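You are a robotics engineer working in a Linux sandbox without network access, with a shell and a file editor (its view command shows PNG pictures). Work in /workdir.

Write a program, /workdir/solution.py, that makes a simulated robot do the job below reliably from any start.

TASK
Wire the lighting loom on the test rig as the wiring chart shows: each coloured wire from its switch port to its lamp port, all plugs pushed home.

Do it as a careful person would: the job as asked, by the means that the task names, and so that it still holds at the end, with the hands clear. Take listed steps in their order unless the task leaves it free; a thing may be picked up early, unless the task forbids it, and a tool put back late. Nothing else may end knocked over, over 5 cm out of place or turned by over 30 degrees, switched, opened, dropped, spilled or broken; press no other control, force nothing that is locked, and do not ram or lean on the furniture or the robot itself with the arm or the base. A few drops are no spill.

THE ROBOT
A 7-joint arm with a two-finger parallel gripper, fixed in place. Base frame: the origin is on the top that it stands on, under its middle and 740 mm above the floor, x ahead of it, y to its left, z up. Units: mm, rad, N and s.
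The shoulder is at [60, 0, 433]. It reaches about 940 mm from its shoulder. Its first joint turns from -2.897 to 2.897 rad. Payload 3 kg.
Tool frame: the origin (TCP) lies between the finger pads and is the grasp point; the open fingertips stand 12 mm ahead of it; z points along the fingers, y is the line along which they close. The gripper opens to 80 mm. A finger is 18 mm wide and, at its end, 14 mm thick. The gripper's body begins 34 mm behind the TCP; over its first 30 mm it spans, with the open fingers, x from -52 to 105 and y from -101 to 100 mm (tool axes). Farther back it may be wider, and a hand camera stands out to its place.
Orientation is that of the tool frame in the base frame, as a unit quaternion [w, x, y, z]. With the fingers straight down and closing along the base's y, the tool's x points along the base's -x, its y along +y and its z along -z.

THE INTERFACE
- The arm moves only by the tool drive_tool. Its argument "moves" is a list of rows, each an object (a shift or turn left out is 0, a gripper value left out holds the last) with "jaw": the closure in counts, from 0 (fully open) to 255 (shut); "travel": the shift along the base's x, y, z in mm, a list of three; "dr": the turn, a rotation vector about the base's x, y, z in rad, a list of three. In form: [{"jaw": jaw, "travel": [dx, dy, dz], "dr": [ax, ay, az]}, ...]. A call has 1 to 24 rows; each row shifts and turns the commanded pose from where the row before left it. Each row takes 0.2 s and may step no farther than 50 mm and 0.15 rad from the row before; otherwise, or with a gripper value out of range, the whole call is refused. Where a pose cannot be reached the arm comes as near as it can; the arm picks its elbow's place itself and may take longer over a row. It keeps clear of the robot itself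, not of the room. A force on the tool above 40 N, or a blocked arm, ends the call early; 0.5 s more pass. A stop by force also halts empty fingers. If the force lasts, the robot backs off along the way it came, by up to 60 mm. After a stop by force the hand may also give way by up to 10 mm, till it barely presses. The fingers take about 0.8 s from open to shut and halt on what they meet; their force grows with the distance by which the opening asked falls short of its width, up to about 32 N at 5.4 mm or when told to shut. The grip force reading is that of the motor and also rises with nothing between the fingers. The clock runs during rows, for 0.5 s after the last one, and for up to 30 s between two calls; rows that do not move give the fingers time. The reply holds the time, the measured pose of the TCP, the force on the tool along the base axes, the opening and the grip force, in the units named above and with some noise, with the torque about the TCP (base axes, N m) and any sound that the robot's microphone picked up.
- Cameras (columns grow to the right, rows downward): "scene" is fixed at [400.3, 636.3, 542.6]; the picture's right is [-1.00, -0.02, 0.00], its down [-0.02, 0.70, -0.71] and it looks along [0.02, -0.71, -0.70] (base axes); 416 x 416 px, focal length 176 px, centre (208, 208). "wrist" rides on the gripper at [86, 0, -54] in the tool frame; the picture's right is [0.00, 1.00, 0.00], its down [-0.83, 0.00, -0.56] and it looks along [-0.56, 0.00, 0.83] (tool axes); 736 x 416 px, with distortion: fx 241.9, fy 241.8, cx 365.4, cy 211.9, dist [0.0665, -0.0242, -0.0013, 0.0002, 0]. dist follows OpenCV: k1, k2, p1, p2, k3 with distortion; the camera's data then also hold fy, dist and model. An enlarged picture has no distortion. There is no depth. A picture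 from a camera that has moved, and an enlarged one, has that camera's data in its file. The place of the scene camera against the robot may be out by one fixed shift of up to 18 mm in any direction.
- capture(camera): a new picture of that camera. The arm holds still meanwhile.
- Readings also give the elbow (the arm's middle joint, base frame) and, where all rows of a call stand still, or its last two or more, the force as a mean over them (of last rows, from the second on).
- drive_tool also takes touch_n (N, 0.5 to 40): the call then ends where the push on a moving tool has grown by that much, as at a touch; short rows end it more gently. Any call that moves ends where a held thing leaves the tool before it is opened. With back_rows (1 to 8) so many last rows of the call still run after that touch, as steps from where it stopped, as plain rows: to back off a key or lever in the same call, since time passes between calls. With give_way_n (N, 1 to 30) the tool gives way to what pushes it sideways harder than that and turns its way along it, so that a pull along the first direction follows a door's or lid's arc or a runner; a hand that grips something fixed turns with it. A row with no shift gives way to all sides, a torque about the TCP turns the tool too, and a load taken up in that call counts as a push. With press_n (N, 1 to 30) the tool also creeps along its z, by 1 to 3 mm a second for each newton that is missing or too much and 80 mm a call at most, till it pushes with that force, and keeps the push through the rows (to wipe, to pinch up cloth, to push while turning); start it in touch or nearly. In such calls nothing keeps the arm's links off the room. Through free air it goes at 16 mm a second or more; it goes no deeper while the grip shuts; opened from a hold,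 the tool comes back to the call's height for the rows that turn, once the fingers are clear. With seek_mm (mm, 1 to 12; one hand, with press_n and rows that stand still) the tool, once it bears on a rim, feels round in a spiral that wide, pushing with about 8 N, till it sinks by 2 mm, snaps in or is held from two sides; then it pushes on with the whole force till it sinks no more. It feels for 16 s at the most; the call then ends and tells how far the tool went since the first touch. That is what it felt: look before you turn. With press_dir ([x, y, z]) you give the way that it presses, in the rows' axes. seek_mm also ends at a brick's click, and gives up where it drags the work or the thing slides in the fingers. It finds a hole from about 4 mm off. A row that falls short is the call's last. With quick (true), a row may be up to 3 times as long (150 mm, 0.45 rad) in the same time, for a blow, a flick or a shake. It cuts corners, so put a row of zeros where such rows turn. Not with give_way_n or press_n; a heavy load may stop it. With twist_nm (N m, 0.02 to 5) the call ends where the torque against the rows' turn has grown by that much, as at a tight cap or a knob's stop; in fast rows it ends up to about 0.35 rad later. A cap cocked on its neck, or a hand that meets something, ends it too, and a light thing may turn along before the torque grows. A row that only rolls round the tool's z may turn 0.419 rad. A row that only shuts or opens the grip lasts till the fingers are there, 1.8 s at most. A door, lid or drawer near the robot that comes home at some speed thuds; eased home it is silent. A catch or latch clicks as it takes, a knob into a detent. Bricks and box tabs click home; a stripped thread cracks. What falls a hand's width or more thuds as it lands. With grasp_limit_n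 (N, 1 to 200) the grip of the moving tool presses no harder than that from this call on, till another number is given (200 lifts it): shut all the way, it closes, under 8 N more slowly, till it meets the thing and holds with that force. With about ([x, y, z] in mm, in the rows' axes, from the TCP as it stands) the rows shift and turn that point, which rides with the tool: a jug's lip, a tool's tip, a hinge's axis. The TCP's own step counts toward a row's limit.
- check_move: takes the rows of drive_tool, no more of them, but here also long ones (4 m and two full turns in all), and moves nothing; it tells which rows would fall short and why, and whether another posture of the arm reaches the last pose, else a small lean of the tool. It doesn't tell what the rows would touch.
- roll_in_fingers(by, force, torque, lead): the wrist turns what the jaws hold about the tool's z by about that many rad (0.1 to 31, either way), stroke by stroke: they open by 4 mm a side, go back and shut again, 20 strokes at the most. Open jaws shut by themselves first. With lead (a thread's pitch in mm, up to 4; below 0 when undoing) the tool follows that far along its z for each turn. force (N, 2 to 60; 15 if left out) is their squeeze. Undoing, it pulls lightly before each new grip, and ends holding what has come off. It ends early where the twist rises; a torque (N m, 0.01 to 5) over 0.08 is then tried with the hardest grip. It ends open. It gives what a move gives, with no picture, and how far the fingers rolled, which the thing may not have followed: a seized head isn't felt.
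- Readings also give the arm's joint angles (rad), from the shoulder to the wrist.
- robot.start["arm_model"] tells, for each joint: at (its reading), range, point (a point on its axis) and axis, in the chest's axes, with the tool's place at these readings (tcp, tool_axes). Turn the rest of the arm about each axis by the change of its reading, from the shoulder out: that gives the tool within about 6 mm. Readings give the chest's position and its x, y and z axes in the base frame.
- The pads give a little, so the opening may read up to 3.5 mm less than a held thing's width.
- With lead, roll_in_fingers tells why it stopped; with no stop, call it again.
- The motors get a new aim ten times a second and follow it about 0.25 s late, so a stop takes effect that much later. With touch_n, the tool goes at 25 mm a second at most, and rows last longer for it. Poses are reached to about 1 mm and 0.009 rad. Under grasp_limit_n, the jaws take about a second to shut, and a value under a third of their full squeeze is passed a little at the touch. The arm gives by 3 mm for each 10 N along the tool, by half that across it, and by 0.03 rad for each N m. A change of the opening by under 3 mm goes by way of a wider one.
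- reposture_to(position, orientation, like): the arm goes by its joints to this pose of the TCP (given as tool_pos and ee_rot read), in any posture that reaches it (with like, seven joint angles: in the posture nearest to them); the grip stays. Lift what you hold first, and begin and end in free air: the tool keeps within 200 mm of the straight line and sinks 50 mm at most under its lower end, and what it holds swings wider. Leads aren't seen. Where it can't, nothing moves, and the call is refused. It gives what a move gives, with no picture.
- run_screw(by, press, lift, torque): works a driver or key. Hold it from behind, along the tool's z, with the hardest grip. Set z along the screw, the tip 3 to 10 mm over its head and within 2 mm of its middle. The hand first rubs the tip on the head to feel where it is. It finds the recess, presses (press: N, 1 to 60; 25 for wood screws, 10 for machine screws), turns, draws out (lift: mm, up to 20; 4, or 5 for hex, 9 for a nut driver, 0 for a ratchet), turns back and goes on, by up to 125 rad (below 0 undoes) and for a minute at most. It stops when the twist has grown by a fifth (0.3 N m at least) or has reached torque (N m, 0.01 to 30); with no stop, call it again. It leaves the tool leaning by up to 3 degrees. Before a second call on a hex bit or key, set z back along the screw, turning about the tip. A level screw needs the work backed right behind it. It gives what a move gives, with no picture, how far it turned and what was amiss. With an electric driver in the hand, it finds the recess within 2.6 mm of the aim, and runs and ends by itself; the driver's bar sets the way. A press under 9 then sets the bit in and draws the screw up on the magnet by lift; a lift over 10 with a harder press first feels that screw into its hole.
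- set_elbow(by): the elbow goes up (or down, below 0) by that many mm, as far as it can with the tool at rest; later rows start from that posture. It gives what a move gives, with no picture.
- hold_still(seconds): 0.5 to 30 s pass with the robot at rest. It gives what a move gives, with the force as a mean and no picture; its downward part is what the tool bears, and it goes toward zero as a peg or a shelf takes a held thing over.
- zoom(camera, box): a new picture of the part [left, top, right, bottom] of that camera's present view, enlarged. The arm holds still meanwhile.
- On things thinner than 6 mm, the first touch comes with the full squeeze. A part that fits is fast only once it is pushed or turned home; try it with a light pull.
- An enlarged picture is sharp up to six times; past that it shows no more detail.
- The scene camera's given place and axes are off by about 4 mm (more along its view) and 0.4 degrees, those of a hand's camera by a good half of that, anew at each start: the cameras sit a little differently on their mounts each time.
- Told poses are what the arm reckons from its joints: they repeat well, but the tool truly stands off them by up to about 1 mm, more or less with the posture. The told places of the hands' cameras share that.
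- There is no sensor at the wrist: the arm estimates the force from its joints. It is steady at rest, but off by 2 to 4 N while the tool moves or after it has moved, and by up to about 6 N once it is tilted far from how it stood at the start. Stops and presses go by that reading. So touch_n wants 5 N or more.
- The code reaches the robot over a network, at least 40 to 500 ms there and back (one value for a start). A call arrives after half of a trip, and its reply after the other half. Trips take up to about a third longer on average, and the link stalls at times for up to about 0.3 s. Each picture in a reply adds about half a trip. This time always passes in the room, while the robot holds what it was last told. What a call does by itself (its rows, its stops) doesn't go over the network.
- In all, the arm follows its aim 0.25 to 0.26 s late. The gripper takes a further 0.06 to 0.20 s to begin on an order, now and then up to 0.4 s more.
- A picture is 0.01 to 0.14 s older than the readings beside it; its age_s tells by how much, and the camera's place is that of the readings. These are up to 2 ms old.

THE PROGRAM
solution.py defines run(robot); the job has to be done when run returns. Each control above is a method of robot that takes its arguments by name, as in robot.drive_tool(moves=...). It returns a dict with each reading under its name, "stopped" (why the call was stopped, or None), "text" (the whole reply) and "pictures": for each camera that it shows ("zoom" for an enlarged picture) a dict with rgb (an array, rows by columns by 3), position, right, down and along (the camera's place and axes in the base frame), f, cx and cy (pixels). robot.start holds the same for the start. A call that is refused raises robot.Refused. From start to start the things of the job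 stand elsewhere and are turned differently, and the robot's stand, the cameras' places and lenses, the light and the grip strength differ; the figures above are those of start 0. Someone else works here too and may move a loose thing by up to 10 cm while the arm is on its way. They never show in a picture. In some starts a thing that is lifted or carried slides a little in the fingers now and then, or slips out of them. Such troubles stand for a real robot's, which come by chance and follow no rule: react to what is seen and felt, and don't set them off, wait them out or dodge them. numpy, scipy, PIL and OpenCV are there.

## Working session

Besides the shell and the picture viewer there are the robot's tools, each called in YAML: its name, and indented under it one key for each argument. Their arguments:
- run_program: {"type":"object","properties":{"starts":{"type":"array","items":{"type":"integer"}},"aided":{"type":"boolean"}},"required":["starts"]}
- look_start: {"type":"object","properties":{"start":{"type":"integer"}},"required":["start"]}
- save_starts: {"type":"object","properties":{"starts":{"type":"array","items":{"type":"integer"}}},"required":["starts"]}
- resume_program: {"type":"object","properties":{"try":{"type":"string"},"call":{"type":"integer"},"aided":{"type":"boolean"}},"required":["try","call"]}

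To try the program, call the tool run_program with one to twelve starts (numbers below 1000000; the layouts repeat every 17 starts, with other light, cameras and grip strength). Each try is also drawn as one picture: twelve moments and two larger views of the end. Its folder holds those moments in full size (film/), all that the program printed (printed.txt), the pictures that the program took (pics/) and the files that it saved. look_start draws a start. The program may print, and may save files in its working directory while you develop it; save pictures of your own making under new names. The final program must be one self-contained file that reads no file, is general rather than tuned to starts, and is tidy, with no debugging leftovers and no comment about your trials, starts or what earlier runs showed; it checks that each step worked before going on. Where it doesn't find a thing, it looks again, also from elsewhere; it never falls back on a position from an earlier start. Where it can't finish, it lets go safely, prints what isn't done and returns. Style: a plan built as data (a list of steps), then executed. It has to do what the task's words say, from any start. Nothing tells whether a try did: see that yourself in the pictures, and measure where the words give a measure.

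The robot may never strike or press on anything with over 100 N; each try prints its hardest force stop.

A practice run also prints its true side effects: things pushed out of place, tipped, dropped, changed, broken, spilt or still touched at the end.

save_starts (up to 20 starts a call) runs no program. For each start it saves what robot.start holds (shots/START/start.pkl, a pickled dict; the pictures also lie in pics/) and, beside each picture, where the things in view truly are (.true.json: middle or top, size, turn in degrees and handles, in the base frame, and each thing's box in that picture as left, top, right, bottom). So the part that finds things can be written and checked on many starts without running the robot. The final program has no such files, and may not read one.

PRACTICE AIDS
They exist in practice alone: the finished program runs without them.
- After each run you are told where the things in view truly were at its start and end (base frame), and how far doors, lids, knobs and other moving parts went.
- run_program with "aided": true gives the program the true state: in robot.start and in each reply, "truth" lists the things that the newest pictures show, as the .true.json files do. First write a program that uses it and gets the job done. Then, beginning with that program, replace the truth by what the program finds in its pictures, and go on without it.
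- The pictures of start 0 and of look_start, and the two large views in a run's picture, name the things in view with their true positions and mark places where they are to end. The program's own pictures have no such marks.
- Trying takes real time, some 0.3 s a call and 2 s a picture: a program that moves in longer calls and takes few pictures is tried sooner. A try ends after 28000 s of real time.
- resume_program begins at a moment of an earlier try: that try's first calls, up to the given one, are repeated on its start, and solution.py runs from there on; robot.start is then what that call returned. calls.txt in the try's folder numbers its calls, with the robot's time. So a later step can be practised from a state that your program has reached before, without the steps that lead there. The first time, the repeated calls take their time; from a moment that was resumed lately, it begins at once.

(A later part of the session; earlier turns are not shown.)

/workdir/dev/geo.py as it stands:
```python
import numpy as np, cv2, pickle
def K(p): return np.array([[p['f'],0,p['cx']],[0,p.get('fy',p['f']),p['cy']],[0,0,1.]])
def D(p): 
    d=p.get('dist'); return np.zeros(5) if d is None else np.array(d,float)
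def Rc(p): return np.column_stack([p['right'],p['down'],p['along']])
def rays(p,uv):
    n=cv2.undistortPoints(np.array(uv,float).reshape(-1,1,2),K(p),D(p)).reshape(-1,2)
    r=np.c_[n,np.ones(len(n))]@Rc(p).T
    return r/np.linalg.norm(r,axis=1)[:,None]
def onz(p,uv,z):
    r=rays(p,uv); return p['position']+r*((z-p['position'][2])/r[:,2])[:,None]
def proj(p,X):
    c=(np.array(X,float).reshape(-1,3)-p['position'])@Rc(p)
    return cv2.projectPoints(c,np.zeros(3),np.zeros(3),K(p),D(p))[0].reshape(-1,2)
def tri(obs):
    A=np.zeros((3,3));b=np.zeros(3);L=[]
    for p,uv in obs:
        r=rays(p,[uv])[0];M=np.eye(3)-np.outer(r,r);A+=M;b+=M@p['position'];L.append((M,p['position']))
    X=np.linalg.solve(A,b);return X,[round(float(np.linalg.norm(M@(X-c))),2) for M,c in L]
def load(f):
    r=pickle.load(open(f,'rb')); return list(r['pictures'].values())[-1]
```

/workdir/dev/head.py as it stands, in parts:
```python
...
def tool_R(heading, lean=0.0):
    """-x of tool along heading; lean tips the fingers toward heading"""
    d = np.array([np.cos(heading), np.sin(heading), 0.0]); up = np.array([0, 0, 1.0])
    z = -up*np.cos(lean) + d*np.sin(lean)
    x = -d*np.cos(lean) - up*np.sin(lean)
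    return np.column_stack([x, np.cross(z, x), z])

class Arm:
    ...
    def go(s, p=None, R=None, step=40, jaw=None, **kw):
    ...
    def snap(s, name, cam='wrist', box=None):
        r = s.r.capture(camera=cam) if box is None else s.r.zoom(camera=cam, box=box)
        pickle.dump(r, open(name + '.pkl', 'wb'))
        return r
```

View /workdir/pics/a.png

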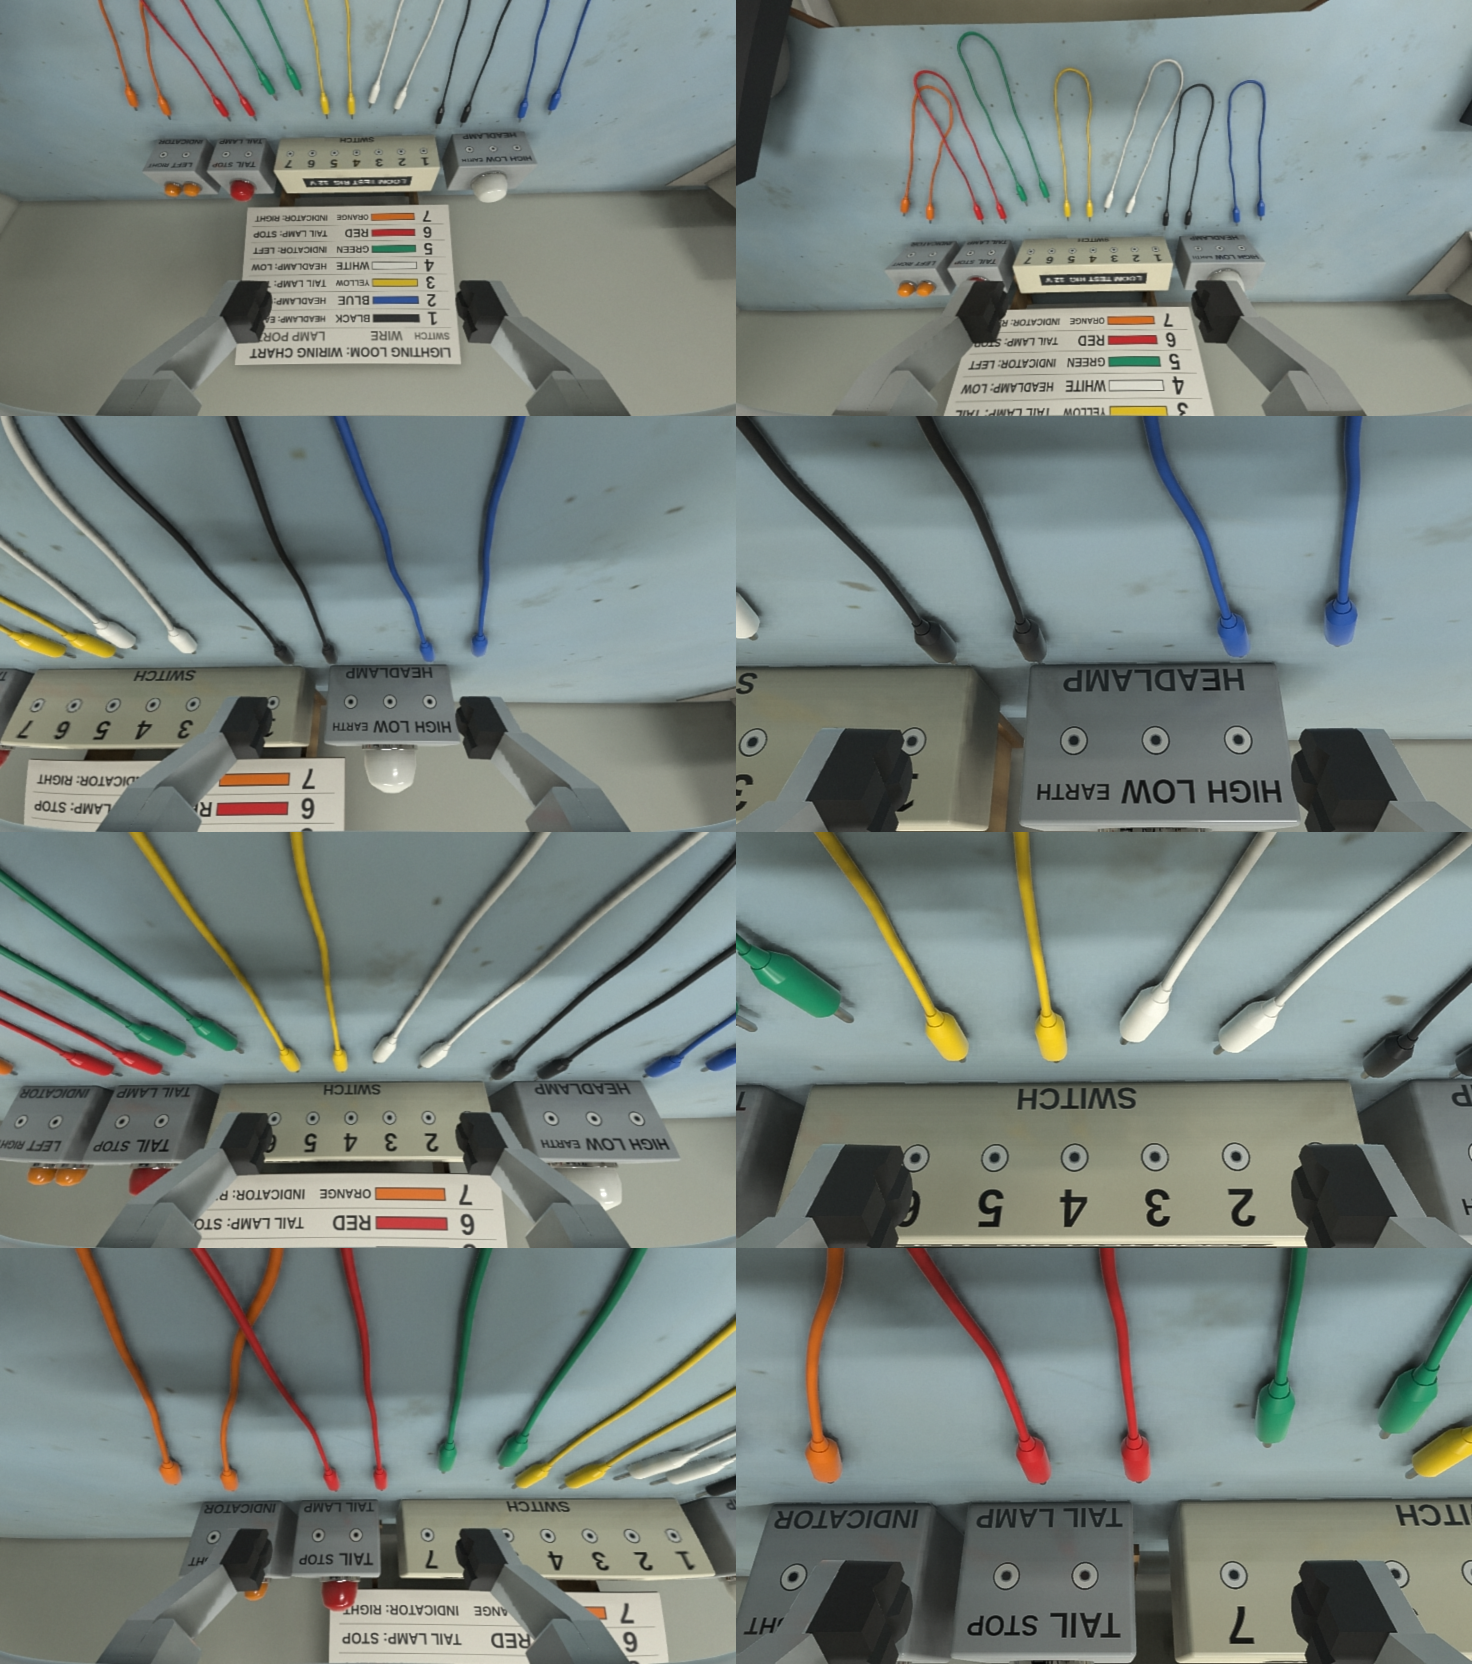

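View /workdir/pics/b.png

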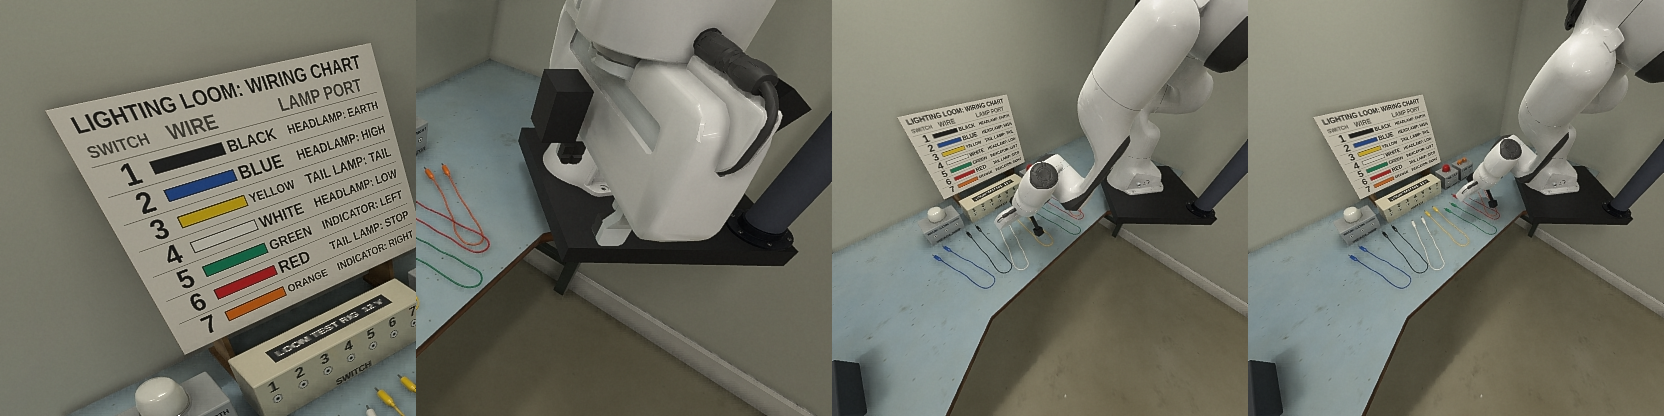

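```bash
cd /workdir; cat > dev/m1.py <<'EOF'
import sys; sys.path.insert(0,'dev')
from geo import *
np.set_printoptions(precision=1,suppress=True)
R='runs/003_start0/'
P={n:load(R+n+'.pkl') for n in ['over0','over1','near0','near1','near2','nearz0','nearz1','nearz2','chart']}
def T(*a): 
    X,e=tri([(P[a[i]],a[i+1]) for i in range(0,len(a),2)]); return X,e
h=np.radians(-46.4); d=np.array([np.cos(h),np.sin(h),0]); l=np.array([-d[1],d[0],0]); c=np.array([620,73,0])
def show(n,*a):
    X,e=T(*a); print(n,X,e,'rig',np.array([(X-c)@d,(X-c)@l,X[2]]))
show('s2','nearz0',(16,325),'nearz1',(499,324))
show('s3','near0',(193,289),'nearz1',(419,325))
show('s4','near0',(153,289),'nearz1',(338,325),'near2',(547,286))
show('s7','near0',(33,290),'nearz2',(497,327))
show('earth','nearz0',(337,324),'near1',(551,286))
show('low','nearz0',(419,324),'near1',(594,286))
show('high','nearz0',(502,323),'near1',(636,286))
show('tail','nearz2',(349,327),'near1',(161,289))
show('stop','nearz2',(270,327),'near1',(122,289))
show('left','nearz2',(57,328),'near1',(55,289))
show('swtop','near0',(308,330),'over1',(436,289))
show('hl top','near0',(390,376),'over0',(489,196))
show('chartBL','over0',(451,204),'near0',(345,342))
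show('chartBR','over0',(248,207),'near2',(329,342))
show('chartTL','over0',(461,362),'chart',(47,109))
show('chartTR','over0',(236,364),'chart',(370,44))
# ortho pictures
def ortho(p,o,ax,ay,w,hh,s):
    g=np.stack(np.meshgrid(np.arange(w),np.arange(hh)),-1).reshape(-1,2)/s
    uv=proj(p,o+g[:,:1]*ax+g[:,1:]*ay).reshape(hh,w,2).astype(np.float32)
    return cv2.remap(p['rgb'],uv[...,0],uv[...,1],cv2.INTER_CUBIC)
cv2.imwrite('pics/a.png',ortho(P['over1'],c+400*l+50*d+[0,0,5],-l,-d,1700,900,2)[:,:,::-1])
EOF
python3 dev/m1.py
```

```text
s2 [621.7 150.8  47.2] [0.05, 0.05] rig [-55.2  54.8  47.2]
s3 [631.1  99.   40.3] [0.5, 0.5] rig [-11.2  26.   40.3]
s4 [602.6  70.8  39.3] [0.9, 0.44, 1.26] rig [-10.4 -14.1  39.3]
s7 [515.8 -13.2  40.6] [0.51, 0.51] rig [  -9.5 -134.9   40.6]
earth [742.6 213.   39.8] [0.17, 0.17] rig [-16.9 185.4  39.8]
low [770.4 241.6  39.9] [0.38, 0.38] rig [-18.4 225.2  39.9]
high [799.8 269.3  39.6] [0.24, 0.24] rig [-18.2 265.6  39.6]
tail [464.5 -66.9  39.6] [0.18, 0.18] rig [  -5.9 -209.    39.6]
stop [436.5 -96.1  39. ] [0.02, 0.02] rig [  -4.1 -249.5   39. ]
left [ 375.4 -247.4   27.4] [0.36, 0.36] rig [  63.4 -398.1   27.4]
swtop [752.6 130.4  80.1] [2.99, 2.99] rig [ 49.9 135.6  80.1]
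hl top [794.4 211.9 117.1] [3.63, 3.63] rig [ 19.7 222.  117.1]
chartBL [807.  132.   92.7] [1.97, 1.97] rig [ 86.2 176.1  92.7]
chartBR [ 512.9 -172.7   90.7] [1.62, 1.62] rig [ 104.1 -247.    90.7]
chartTL [830.9  87.1 369.6] [1.55, 1.55] rig [135.2 162.5 369.6]
chartTR [ 550.6 -159.2  371.4] [2.07, 2.07] rig [ 120.3 -210.4  371.4]
```

View /workdir/pics/a.png

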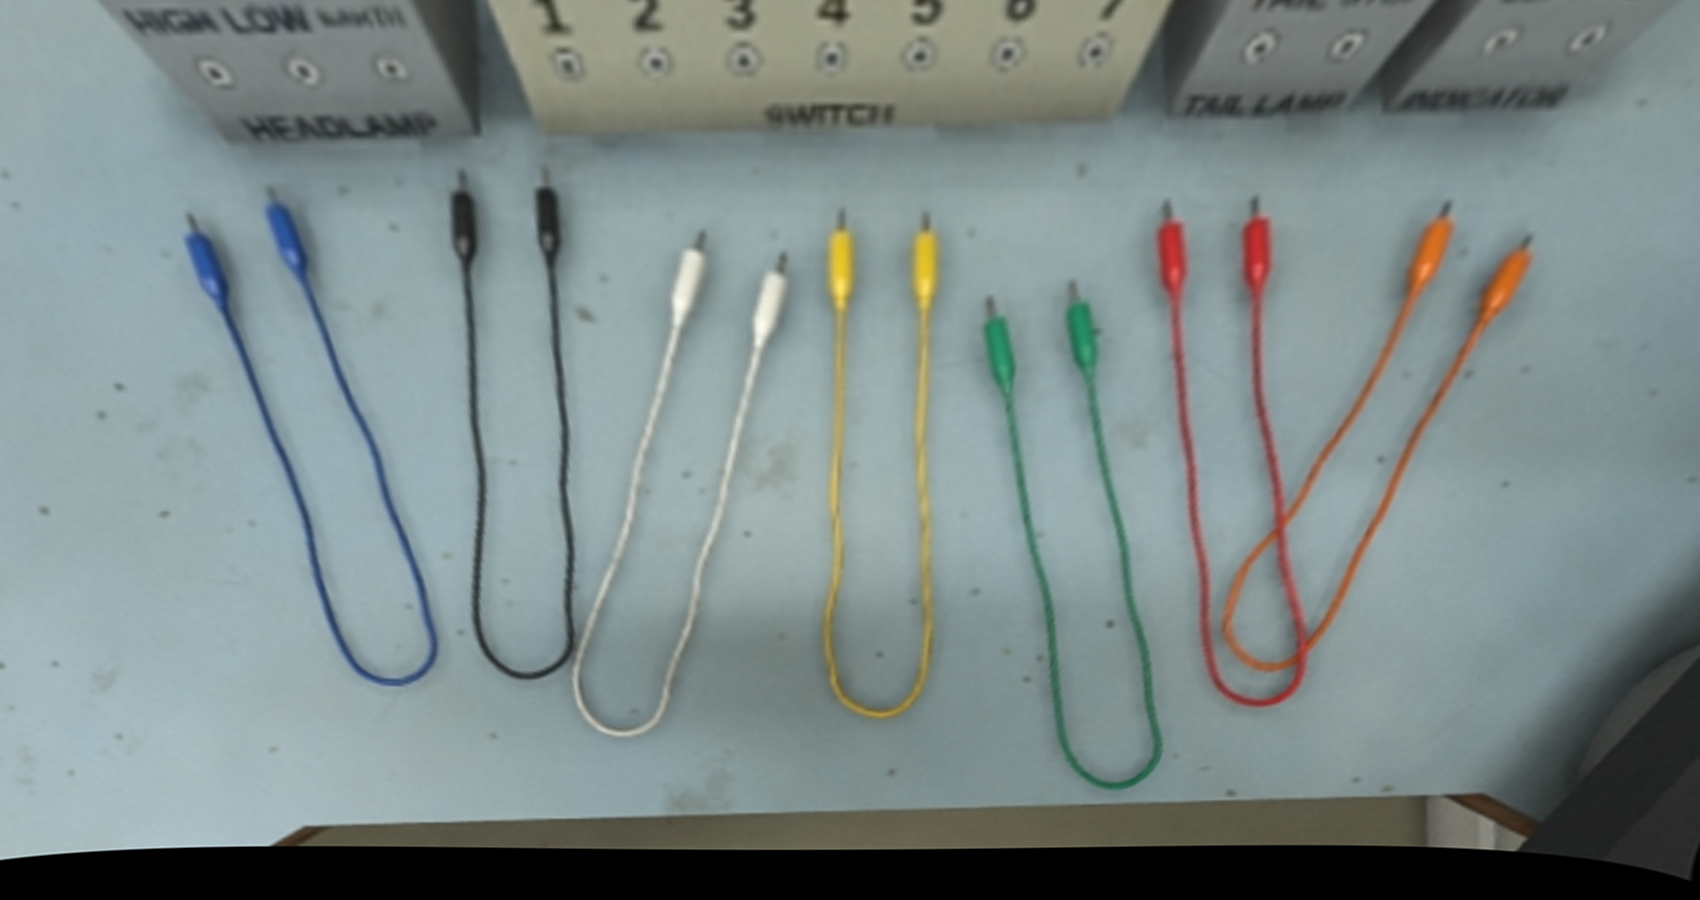

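View /workdir/runs/003_start0/film.png

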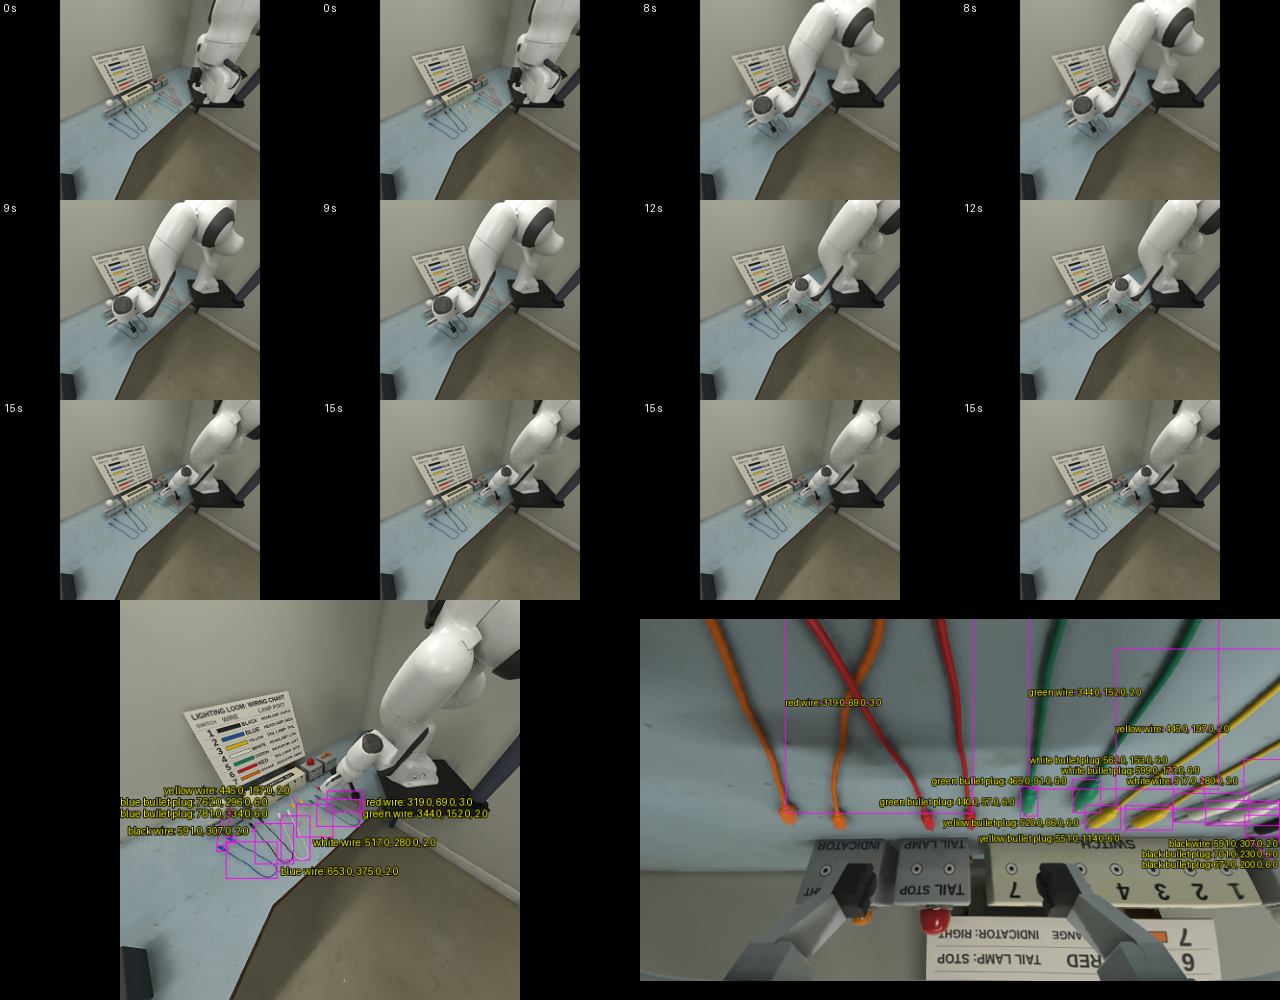

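```bash
cd /workdir; cat dev/head.py > solution.py; cat >> solution.py <<'EOF'
def run(robot):
    a = Arm(robot)
    h = np.radians(-44.8); d = np.array([np.cos(h), np.sin(h), 0]); l = np.array([-d[1], d[0], 0]); up = np.array([0,0,1.])
    low = np.array([770.8, 241.2, 40.]); s3 = np.array([630.4, 99.6, 40.])
    for lean in (0.0, 0.17, 0.3):
        R = tool_R(h, lean)
        a.go(low - 70*d + 100*up, R, jaw=220); a.go(low - 70*d + 8*up)
        r = a.go(low + 8*up, step=4, touch_n=6); print(r['text'])
        a.p = np.array(r['tool_pos']); print('LEAN', lean, 'gap', (low - a.p) @ d)
        a.snap(f'touch{lean}', 'scene', [60, 150, 180, 270])
        a.go(low - 70*d + 8*up)
    lean = 0.2
    hp = np.radians(-47); dp = np.array([np.cos(hp), np.sin(hp), 0]); g = np.array([551, 114, 0.]) - 6*dp
    a.go(a.p + 50*up)
    a.go(g + 60*up, tool_R(hp, lean), jaw=175); a.snap('pre'); a.snap('prez', 'wrist', [255, 190, 475, 350])
    a.go(g + 22*up)
    r = a.go(g + 8*up, step=1.5, touch_n=5); print(r['text']); a.p = np.array(r['tool_pos'])
    a.go(a.p + 1*up)
    a.snap('down', 'wrist', [255, 230, 475, 350])
    r = a.go(jaw=255); print(r['text'])
    a.snap('shut', 'wrist', [255, 230, 475, 350])
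    z = r['tool_pos'][2] - 5.5
    a.go(g + 70*up, step=20); a.snap('lift', 'wrist', [255, 230, 475, 350])
    a.go(s3 - 50*d + z*up, tool_R(h, lean), step=20); a.snap('front', 'wrist', [255, 230, 475, 350]); a.snap('frontw')
    a.go(s3 - 35*d + z*up); r = a.snap('front2', 'wrist', [255, 230, 475, 350]); print([t for t in r['truth'] if 'yellow' in t['name']])
    for k in range(34, 8, -2):
        r = a.go(s3 - k*d + z*up); print(k, np.array(r['ft_force']) @ d, [x for x in r['text'].split('\n') if 'sound' in x or 'click' in x], [k for k in r if k not in robot.start])
        if np.array(r['ft_force']) @ d < -20: break
    r = a.snap('in', 'wrist', [255, 230, 475, 350]); print([t for t in r['truth'] if 'yellow' in t['name']])
    a.go(a.p - 2*d); a.go(jaw=185); a.go(a.p + 80*up - 20*d); r = a.snap('after'); print([t for t in r['truth'] if 'yellow' in t['name']])
    a.snap('afters', 'scene', [110, 160, 230, 280])
EOF
```

```text
(no output)
```

run_program:
  starts: [0]
  aided: true

```text
start 0: the program ran to its end; ended at 58 s after 51 calls; force stops 0; side effects: none; picture: runs/004_start0/film.png
truly, at the start (base frame, mm): blue wire middle [653.0, 375.0, 2.0]; blue bullet plug middle [781.0, 334.0, 6.0], turned -117.0 degrees; blue bullet plug middle [762.0, 296.0, 6.0], turned -117.0 degrees; black wire middle [591.0, 307.0, 2.0]; black bullet plug middle [701.0, 230.0, 6.0], turned -134.0 degrees; black bullet plug middle [672.0, 200.0, 6.0], turned -134.0 degrees; white wire middle [517.0, 280.0, 2.0]; white bullet plug middle [599.0, 173.0, 6.0], turned -152.0 degrees; white bullet plug middle [562.0, 153.0, 6.0], turned -152.0 degrees; yellow wire middle [445.0, 197.0, 2.0]; yellow bullet plug middle [551.0, 114.0, 6.0], turned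 -137.0 degrees; yellow bullet plug middle [520.0, 86.0, 6.0], turned -137.0 degrees; green wire middle [344.0, 152.0, 2.0]; green bullet plug middle [465.0, 91.0, 6.0], turned -125.0 degrees; green bullet plug middle [440.0, 57.0, 6.0], turned -125.0 degrees; red wire middle [319.0, 69.0, 3.0]
truly, at the end (base frame, mm): blue wire middle [653.0, 375.0, 2.0]; blue bullet plug middle [781.0, 334.0, 6.0], turned -117.0 degrees; blue bullet plug middle [762.0, 296.0, 6.0], turned -117.0 degrees; black wire middle [591.0, 307.0, 2.0]; black bullet plug middle [701.0, 230.0, 6.0], turned -134.0 degrees; black bullet plug middle [672.0, 200.0, 6.0], turned -134.0 degrees; white wire middle [517.0, 280.0, 2.0]; white bullet plug middle [599.0, 173.0, 6.0], turned -152.0 degrees; white bullet plug middle [562.0, 153.0, 6.0], turned -152.0 degrees; yellow wire middle [500.0, 201.0, 11.0]; yellow bullet plug middle [623.0, 105.0, 40.0], turned -135.0 degrees; yellow bullet plug middle [519.0, 85.0, 6.0], turned -137.0 degrees; green wire middle [344.0, 152.0, 2.0]; green bullet plug middle [465.0, 91.0, 6.0], turned -125.0 degrees; green bullet plug middle [440.0, 57.0, 6.0], turned -125.0 degrees; red wire middle [319.0, 69.0, 3.0]
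s allow a turn about the tool's z of"]
go [617.6 112.3  49.6] -> [616.1, 113.0, 49.3] [ 0.0019 -0.0001  0.0024] [-5.5, 3.4, -0.2] 10.3 [0.534, 0.824, -0.271, 2.098, 0.115, 0.154, 1.023] []
18 -6.298395364827087 [] ["joints allow a turn about the tool's z of"]
go [619.  110.9  49.6] -> [616.5, 112.3, 49.4] [0.0001 0.0006 0.0022] [-8.1, 3.5, 0.9] 10.3 [0.532, 0.824, -0.271, 2.094, 0.115, 0.157, 1.023] []
16 -8.2137427008184 [] ["joints allow a turn about the tool's z of"]
go [620.5 109.5  49.6] -> [617.1, 111.5, 49.3] [0.0028 0.0019 0.0031] [-9.2, 6.3, 1.2] 10.3 [0.529, 0.824, -0.269, 2.094, 0.113, 0.157, 1.019] []
14 -10.967246298906637 [] ["joints allow a turn about the tool's z of"]
go [621.9 108.1  49.6] -> [619.1, 109.8, 49.4] [0.0027 0.0017 0.0023] [-7.7, 6.2, 0.0] 10.3 [0.524, 0.826, -0.267, 2.089, 0.113, 0.159, 1.016] []
12 -9.832426773105498 [] ["joints allow a turn about the tool's z of"]
go [623.3 106.6  49.6] -> [620.2, 108.7, 49.5] [0.0009 0.0025 0.0021] [-8.8, 6.9, 0.4] 10.3 [0.518, 0.827, -0.267, 2.086, 0.113, 0.162, 1.014] []
10 -11.106198530270188 [] ["joints allow a turn about the tool's z of", 'heard']
[{'name': 'yellow wire', 'centre': [500.0, 201.0, 11.0], 'corners': [[446.0, 250.0, 2.0], [502.0, 104.0, 6.0], [605.0, 123.0, 40.0], [478.0, 288.0, 4.0]], 'top_z': 40.0}, {'name': 'yellow bullet plug', 'centre': [623.0, 105.0, 40.0], 'size': [11.0, 11.0, 45.0], 'yaw': -135.0, 'tilt': 90, 'foot_top_z': [34.0, 46.0]}, {'name': 'yellow bullet plug', 'centre': [519.0, 85.0, 6.0], 'size': [11.0, 11.0, 45.0], 'yaw': -137.0, 'tilt': 90, 'foot_top_z': [0.0, 12.0]}]
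go [621.9 108.1  49.6] -> [620.2, 108.7, 49.5] [0.0029 0.0016 0.0005] [-6.4, 3.9, -0.2] 10.3 [0.52, 0.827, -0.269, 2.086, 0.113, 0.161, 1.016] []
go [621.9 108.1  49.6] -> [620.2, 108.7, 49.4] [0.0029 0.0016 0.0005] [-0.2, 1.4, -1.8] 22.3 [0.52, 0.827, -0.267, 2.086, 0.113, 0.162, 1.014] []
go [607.7 122.1 129.6] -> [606.8, 122.0, 128.9] [0.0029 0.0016 0.0005] [-2.1, 0.8, -1.8] 22.3 [0.63, 0.606, -0.356, 2.213, 0.086, 0.265, 1.044] []
[{'name': 'yellow wire', 'centre': [500.0, 201.0, 11.0], 'corners': [[446.0, 250.0, 2.0], [502.0, 104.0, 6.0], [605.0, 123.0, 40.0], [478.0, 288.0, 4.0]], 'top_z': 40.0}, {'name': 'yellow bullet plug', 'centre': [623.0, 105.0, 40.0], 'size': [11.0, 11.0, 45.0], 'yaw': -135.0, 'tilt': 90, 'foot_top_z': [34.0, 46.0]}, {'name': 'yellow bullet plug', 'centre': [519.0, 85.0, 6.0], 'size': [11.0, 11.0, 45.0], 'yaw': -137.0, 'tilt': 90, 'foot_top_z': [0.0, 12.0]}]
```

```bash
cd /workdir; cat runs/004*/printed.txt | cut -c1-400 | grep -v -e chest -e elbow -e 'joints allow' -e ee_rot
```

```text
go [721.1 290.5 140. ] -> [721.0, 290.9, 139.7] [0.0008 0.0018 0.0005] [-2.3, 2.2, -0.4] 10.9 [0.579, 0.942, -0.209, 1.412, 0.237, 0.812, 1.07] []
go [721.1 290.5  48. ] -> [721.1, 290.0, 47.9] [ 0.0018 -0.0008  0.0023] [-0.3, -0.4, -0.3] 10.9 [0.552, 1.143, -0.18, 1.297, 0.251, 0.721, 1.066] []
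STOP stopped in row 11: the force on the tool changed by as much as was asked; the commanded pose now lies on the row's line, as far along as the tool got
go [770.8 241.2  48. ] -> [745.1, 267.5, 47.1] [-0.0008 -0.0018  0.0023] [-2.5, 3.0, 2.2] 10.9 [0.504, 1.192, -0.183, 1.201, 0.246, 0.766, 1.037] []
t: 7.8
tool_pos: [745.1, 267.5, 47.1]
ft_force: [-2.5, 3.0, 2.2]
ft_torque: [-0.23, -0.14, -0.22]
opening: 10.9
finger_force: 0.1
joint angles: [0.504, 1.192, -0.183, 1.201, 0.246, 0.766, 1.037]
stopped in row 11: the force on the tool changed by as much as was asked; the commanded pose now lies on the row's line, as far along as the tool got
LEAN 0.0 gap 36.76784765103108
go [721.1 290.5  48. ] -> [720.7, 291.1, 49.0] [ 0.0029 -0.0034  0.0023] [-2.0, 0.8, 1.6] 10.9 [0.553, 1.14, -0.178, 1.3, 0.25, 0.719, 1.068] []
go [721.1 290.5 140. ] -> [720.3, 290.3, 140.6] [ 0.0045 -0.0006  0.0041] [-0.8, 0.0, -0.4] 10.9 [0.7, 0.932, -0.318, 1.491, 0.145, 0.698, 1.182] []
go [721.1 290.5  48. ] -> [720.4, 290.6, 48.5] [0.001  0.0008 0.0019] [-1.6, 1.6, 0.2] 10.9 [0.667, 1.14, -0.284, 1.363, 0.161, 0.62, 1.201] []
STOP stopped in row 13: the force on the tool changed by as much as was asked; the commanded pose now lies on the row's line, as far along as the tool got
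go [770.8 241.2  48. ] -> [752.1, 260.3, 48.8] [-0.0017 -0.0004  0.0011] [-0.5, 1.6, 1.2] 10.9 [0.593, 1.19, -0.283, 1.258, 0.159, 0.661, 1.15] []
t: 15.4
tool_pos: [752.1, 260.3, 48.8]
ft_force: [-0.5, 1.6, 1.2]
ft_torque: [-0.02, 0.12, -0.19]
opening: 10.9
finger_force: 0.1
joint angles: [0.593, 1.19, -0.283, 1.258, 0.159, 0.661, 1.15]
stopped in row 13: the force on the tool changed by as much as was asked; the commanded pose now lies on the row's line, as far along as the tool got
LEAN 0.17 gap 26.727486183537565
go [721.1 290.5  48. ] -> [721.0, 290.5, 48.4] [ 0.0002 -0.001   0.002 ] [-2.2, 0.9, -0.2] 10.9 [0.665, 1.14, -0.284, 1.361, 0.159, 0.618, 1.203] []
go [721.1 290.5 140. ] -> [720.7, 290.4, 140.0] [-0.002   0.0011  0.001 ] [-1.3, 0.7, 0.2] 10.9 [0.801, 0.953, -0.415, 1.518, 0.072, 0.646, 1.286] []
go [721.1 290.5  48. ] -> [721.1, 290.9, 47.9] [-0.002   0.0011  0.001 ] [-2.9, 1.2, 0.5] 10.9 [0.759, 1.161, -0.379, 1.389, 0.091, 0.569, 1.316] []
STOP stopped in row 15: the force on the tool changed by as much as was asked; the commanded pose now lies on the row's line, as far along as the tool got
go [770.8 241.2  48. ] -> [758.7, 254.7, 47.5] [-0.0039  0.0019  0.0007] [-1.7, 1.3, 0.7] 10.9 [0.665, 1.216, -0.37, 1.274, 0.091, 0.604, 1.25] []
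t: 23.4
tool_pos: [758.7, 254.7, 47.5]
ft_force: [-1.7, 1.3, 0.7]
ft_torque: [0.05, 0.03, -0.22]
opening: 10.9
finger_force: 0.0
joint angles: [0.665, 1.216, -0.37, 1.274, 0.091, 0.604, 1.25]
stopped in row 15: the force on the tool changed by as much as was asked; the commanded pose now lies on the row's line, as far along as the tool got
LEAN 0.3 gap 18.098367746600367
go [721.1 290.5  48. ] -> [720.8, 290.1, 48.7] [-0.0007 -0.0016 -0.0004] [-1.5, 1.1, 0.7] 10.9 [0.761, 1.155, -0.379, 1.4, 0.091, 0.56, 1.318] []
go [721.1 290.5  98. ] -> [720.6, 289.5, 97.9] [-0.0001  0.0007  0.002 ] [-1.5, -0.4, 0.8] 10.9 [0.78, 1.04, -0.394, 1.477, 0.08, 0.599, 1.299] []
go [546.9 118.4  60. ] -> [546.5, 118.3, 60.7] [-0.0016 -0.0023  0.0019] [-1.3, 1.1, 0.5] 25.0 [0.639, 0.716, -0.302, 2.332, 0.124, 0.049, 1.108] []
go [546.9 118.4  22. ] -> [547.4, 118.6, 22.7] [-0.0044  0.0011  0.0014] [-2.0, 2.4, 2.6] 25.0 [0.606, 0.826, -0.264, 2.267, 0.138, 0.005, 1.112] []
STOP stopped in row 9: the force on the tool changed by as much as was asked; the commanded pose now lies on the row's line, as far along as the tool got
go [546.9 118.4   8. ] -> [546.7, 118.8, 14.1] [-0.0044  0.0011  0.0014] [-0.9, 2.2, 1.0] 25.0 [0.599, 0.85, -0.257, 2.253, 0.14, -0.007, 1.112] []
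t: 32.5
tool_pos: [546.7, 118.8, 14.1]
ft_force: [-0.9, 2.2, 1.0]
ft_torque: [0.05, 0.03, -0.16]
opening: 25.0
finger_force: 0.1
joint angles: [0.599, 0.85, -0.257, 2.253, 0.14, -0.007, 1.112]
stopped in row 9: the force on the tool changed by as much as was asked; the commanded pose now lies on the row's line, as far along as the tool got
go [546.7 118.8  15.1] -> [547.0, 118.0, 15.2] [-0.0044  0.0011  0.0014] [-1.0, 3.1, 0.2] 25.0 [0.597, 0.848, -0.257, 2.255, 0.14, -0.007, 1.11] []
go [546.7 118.8  15.1] -> [547.0, 118.0, 15.1] [-0.0044  0.0011  0.0014] [-0.9, 2.9, 0.3] 10.3 [0.597, 0.848, -0.257, 2.255, 0.14, -0.007, 1.11] []
t: 35.1
tool_pos: [547.0, 118.0, 15.1]
ft_force: [-0.9, 2.9, 0.3]
mean force: [-0.91, 2.93, 0.25]
ft_torque: [0.0, -0.09, -0.19]
opening: 10.3
finger_force: 31.8
joint angles: [0.597, 0.848, -0.257, 2.255, 0.14, -0.007, 1.11]
go [546.9 118.4  70. ] -> [546.5, 117.6, 69.7] [-0.002   0.0022  0.0034] [-1.5, 1.6, -0.3] 10.3 [0.653, 0.689, -0.318, 2.342, 0.131, 0.072, 1.098] []
go [594.9 134.8  49.6] -> [595.1, 134.3, 49.7] [ 0.003  -0.0027  0.0026] [-2.8, -0.8, -0.9] 10.3 [0.6, 0.805, -0.281, 2.149, 0.122, 0.131, 1.068] []
go [605.6 124.3  49.6] -> [604.7, 123.9, 49.2] [ 0.003  -0.0027  0.0026] [-3.3, -0.7, -0.6] 10.3 [0.567, 0.813, -0.276, 2.126, 0.119, 0.14, 1.047] []
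[{'name': 'yellow wire', 'centre': [487.0, 207.0, 10.0], 'corners': [[431.0, 268.0, 2.0], [502.0, 104.0, 6.0], [590.0, 138.0, 40.0], [460.0, 291.0, 2.0]], 'top_z': 40.0}, {'name': 'yellow bullet plug', 'centre': [608.0, 120.0, 40.0], 'size': [11.0, 11.0, 45.0], 'yaw': -135.0, 'tilt': 90, 'foot_top_z': [34.0, 46.0]}, {'name': 'yellow bullet plug', 'centre': [520.0, 85.0, 6.0], 'size': [11.0, 11.0, 
go [606.3 123.6  49.6] -> [606.2, 122.8, 49.4] [ 0.003  -0.0027  0.0026] [-2.8, -0.3, -0.6] 10.3 [0.565, 0.813, -0.276, 2.124, 0.119, 0.14, 1.045] []
go [607.7 122.1  49.6] -> [608.0, 121.6, 49.5] [ 0.003  -0.0027  0.0026] [-2.8, 0.1, -0.4] 10.3 [0.56, 0.815, -0.276, 2.119, 0.117, 0.143, 1.042] []
go [609.1 120.7  49.6] -> [609.6, 120.2, 49.5] [ 0.003  -0.0027  0.0026] [-2.1, -0.3, -0.6] 10.3 [0.557, 0.817, -0.276, 2.115, 0.117, 0.145, 1.04] []
go [610.5 119.3  49.6] -> [610.4, 119.1, 49.3] [ 0.003  -0.0027  0.0026] [-2.5, -0.4, -0.2] 10.3 [0.553, 0.819, -0.274, 2.112, 0.117, 0.145, 1.037] []
go [612.  117.9  49.6] -> [611.7, 118.2, 49.1] [ 0.003  -0.0027  0.0026] [-2.5, 0.8, 0.0] 10.3 [0.55, 0.82, -0.274, 2.108, 0.117, 0.148, 1.035] []
go [613.4 116.5  49.6] -> [612.5, 116.3, 49.3] [ 0.0014 -0.0021  0.0006] [-3.0, 1.2, -0.1] 10.3 [0.546, 0.82, -0.274, 2.107, 0.115, 0.147, 1.031] []
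go [614.8 115.1  49.6] -> [613.7, 115.3, 49.2] [ 0.0012 -0.002   0.0024] [-3.7, 2.4, -0.3] 10.3 [0.543, 0.82, -0.272, 2.105, 0.115, 0.148, 1.03] []
go [616.2 113.7  49.6] -> [615.1, 113.5, 49.3] [ 0.003  -0.0027  0.0026] [-3.3, 1.4, -0.7] 10.3 [0.538, 0.822, -0.272, 2.1, 0.115, 0.15, 1.026] []
go [617.6 112.3  49.6] -> [616.1, 113.0, 49.3] [ 0.0019 -0.0001  0.0024] [-5.5, 3.4, -0.2] 10.3 [0.534, 0.824, -0.271, 2.098, 0.115, 0.154, 1.023] []
go [619.  110.9  49.6] -> [616.5, 112.3, 49.4] [0.0001 0.0006 0.0022] [-8.1, 3.5, 0.9] 10.3 [0.532, 0.824, -0.271, 2.094, 0.115, 0.157, 1.023] []
go [620.5 109.5  49.6] -> [617.1, 111.5, 49.3] [0.0028 0.0019 0.0031] [-9.2, 6.3, 1.2] 10.3 [0.529, 0.824, -0.269, 2.094, 0.113, 0.157, 1.019] []
go [621.9 108.1  49.6] -> [619.1, 109.8, 49.4] [0.0027 0.0017 0.0023] [-7.7, 6.2, 0.0] 10.3 [0.524, 0.826, -0.267, 2.089, 0.113, 0.159, 1.016] []
go [623.3 106.6  49.6] -> [620.2, 108.7, 49.5] [0.0009 0.0025 0.0021] [-8.8, 6.9, 0.4] 10.3 [0.518, 0.827, -0.267, 2.086, 0.113, 0.162, 1.014] []
[{'name': 'yellow wire', 'centre': [500.0, 201.0, 11.0], 'corners': [[446.0, 250.0, 2.0], [502.0, 104.0, 6.0], [605.0, 123.0, 40.0], [478.0, 288.0, 4.0]], 'top_z': 40.0}, {'name': 'yellow bullet plug', 'centre': [623.0, 105.0, 40.0], 'size': [11.0, 11.0, 45.0], 'yaw': -135.0, 'tilt': 90, 'foot_top_z': [34.0, 46.0]}, {'name': 'yellow bullet plug', 'centre': [519.0, 85.0, 6.0], 'size': [11.0, 11.0, 
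go [621.9 108.1  49.6] -> [620.2, 108.7, 49.5] [0.0029 0.0016 0.0005] [-6.4, 3.9, -0.2] 10.3 [0.52, 0.827, -0.269, 2.086, 0.113, 0.161, 1.016] []
go [621.9 108.1  49.6] -> [620.2, 108.7, 49.4] [0.0029 0.0016 0.0005] [-0.2, 1.4, -1.8] 22.3 [0.52, 0.827, -0.267, 2.086, 0.113, 0.162, 1.014] []
go [607.7 122.1 129.6] -> [606.8, 122.0, 128.9] [0.0029 0.0016 0.0005] [-2.1, 0.8, -1.8] 22.3 [0.63, 0.606, -0.356, 2.213, 0.086, 0.265, 1.044] []
[{'name': 'yellow wire', 'centre': [500.0, 201.0, 11.0], 'corners': [[446.0, 250.0, 2.0], [502.0, 104.0, 6.0], [605.0, 123.0, 40.0], [478.0, 288.0, 4.0]], 'top_z': 40.0}, {'name': 'yellow bullet plug', 'centre': [623.0, 105.0, 40.0], 'size': [11.0, 11.0, 45.0], 'yaw': -135.0, 'tilt': 90, 'foot_top_z': [34.0, 46.0]}, {'name': 'yellow bullet plug', 'centre': [519.0, 85.0, 6.0], 'size': [11.0, 11.0, 
```

```bash
cd /workdir; cat > dev/sheet.py <<'EOF'
import sys; sys.path.insert(0,'/workdir/dev')
from geo import *
def sheet(ims,cols,out,labels=None):
    H=max(i.shape[0] for i in ims);W=max(i.shape[1] for i in ims)
    rows=(len(ims)+cols-1)//cols; S=np.zeros((rows*H,cols*W,3),np.uint8)
    for k,i in enumerate(ims):
        y,x=k//cols*H,k%cols*W; S[y:y+i.shape[0],x:x+i.shape[1]]=i
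        if labels: cv2.putText(S,str(labels[k]),(x+4,y+16),0,0.55,(255,0,255),2)
    cv2.imwrite(out,S[:,:,::-1])
if __name__=='__main__':
    R=sys.argv[1]; names=sys.argv[4:]
    sheet([load(f'{R}/{n}.pkl')['rgb'] for n in names],int(sys.argv[2]),sys.argv[3],names)
EOF
python3 dev/sheet.py runs/004_start0 3 pics/a.png touch0.0 touch0.17 touch0.3 pre prez down shut lift front frontw front2 in after afters; cat runs/004_start0/calls.txt | tail -12
```

```text
40 48.2 s drive_tool
41 49.1 s drive_tool
42 50.0 s drive_tool
43 51.0 s drive_tool
44 51.9 s drive_tool
45 52.9 s drive_tool
46 53.1 s zoom
47 54.2 s drive_tool
48 56.2 s drive_tool
49 57.6 s drive_tool
50 57.8 s capture
51 58.2 s zoom
```

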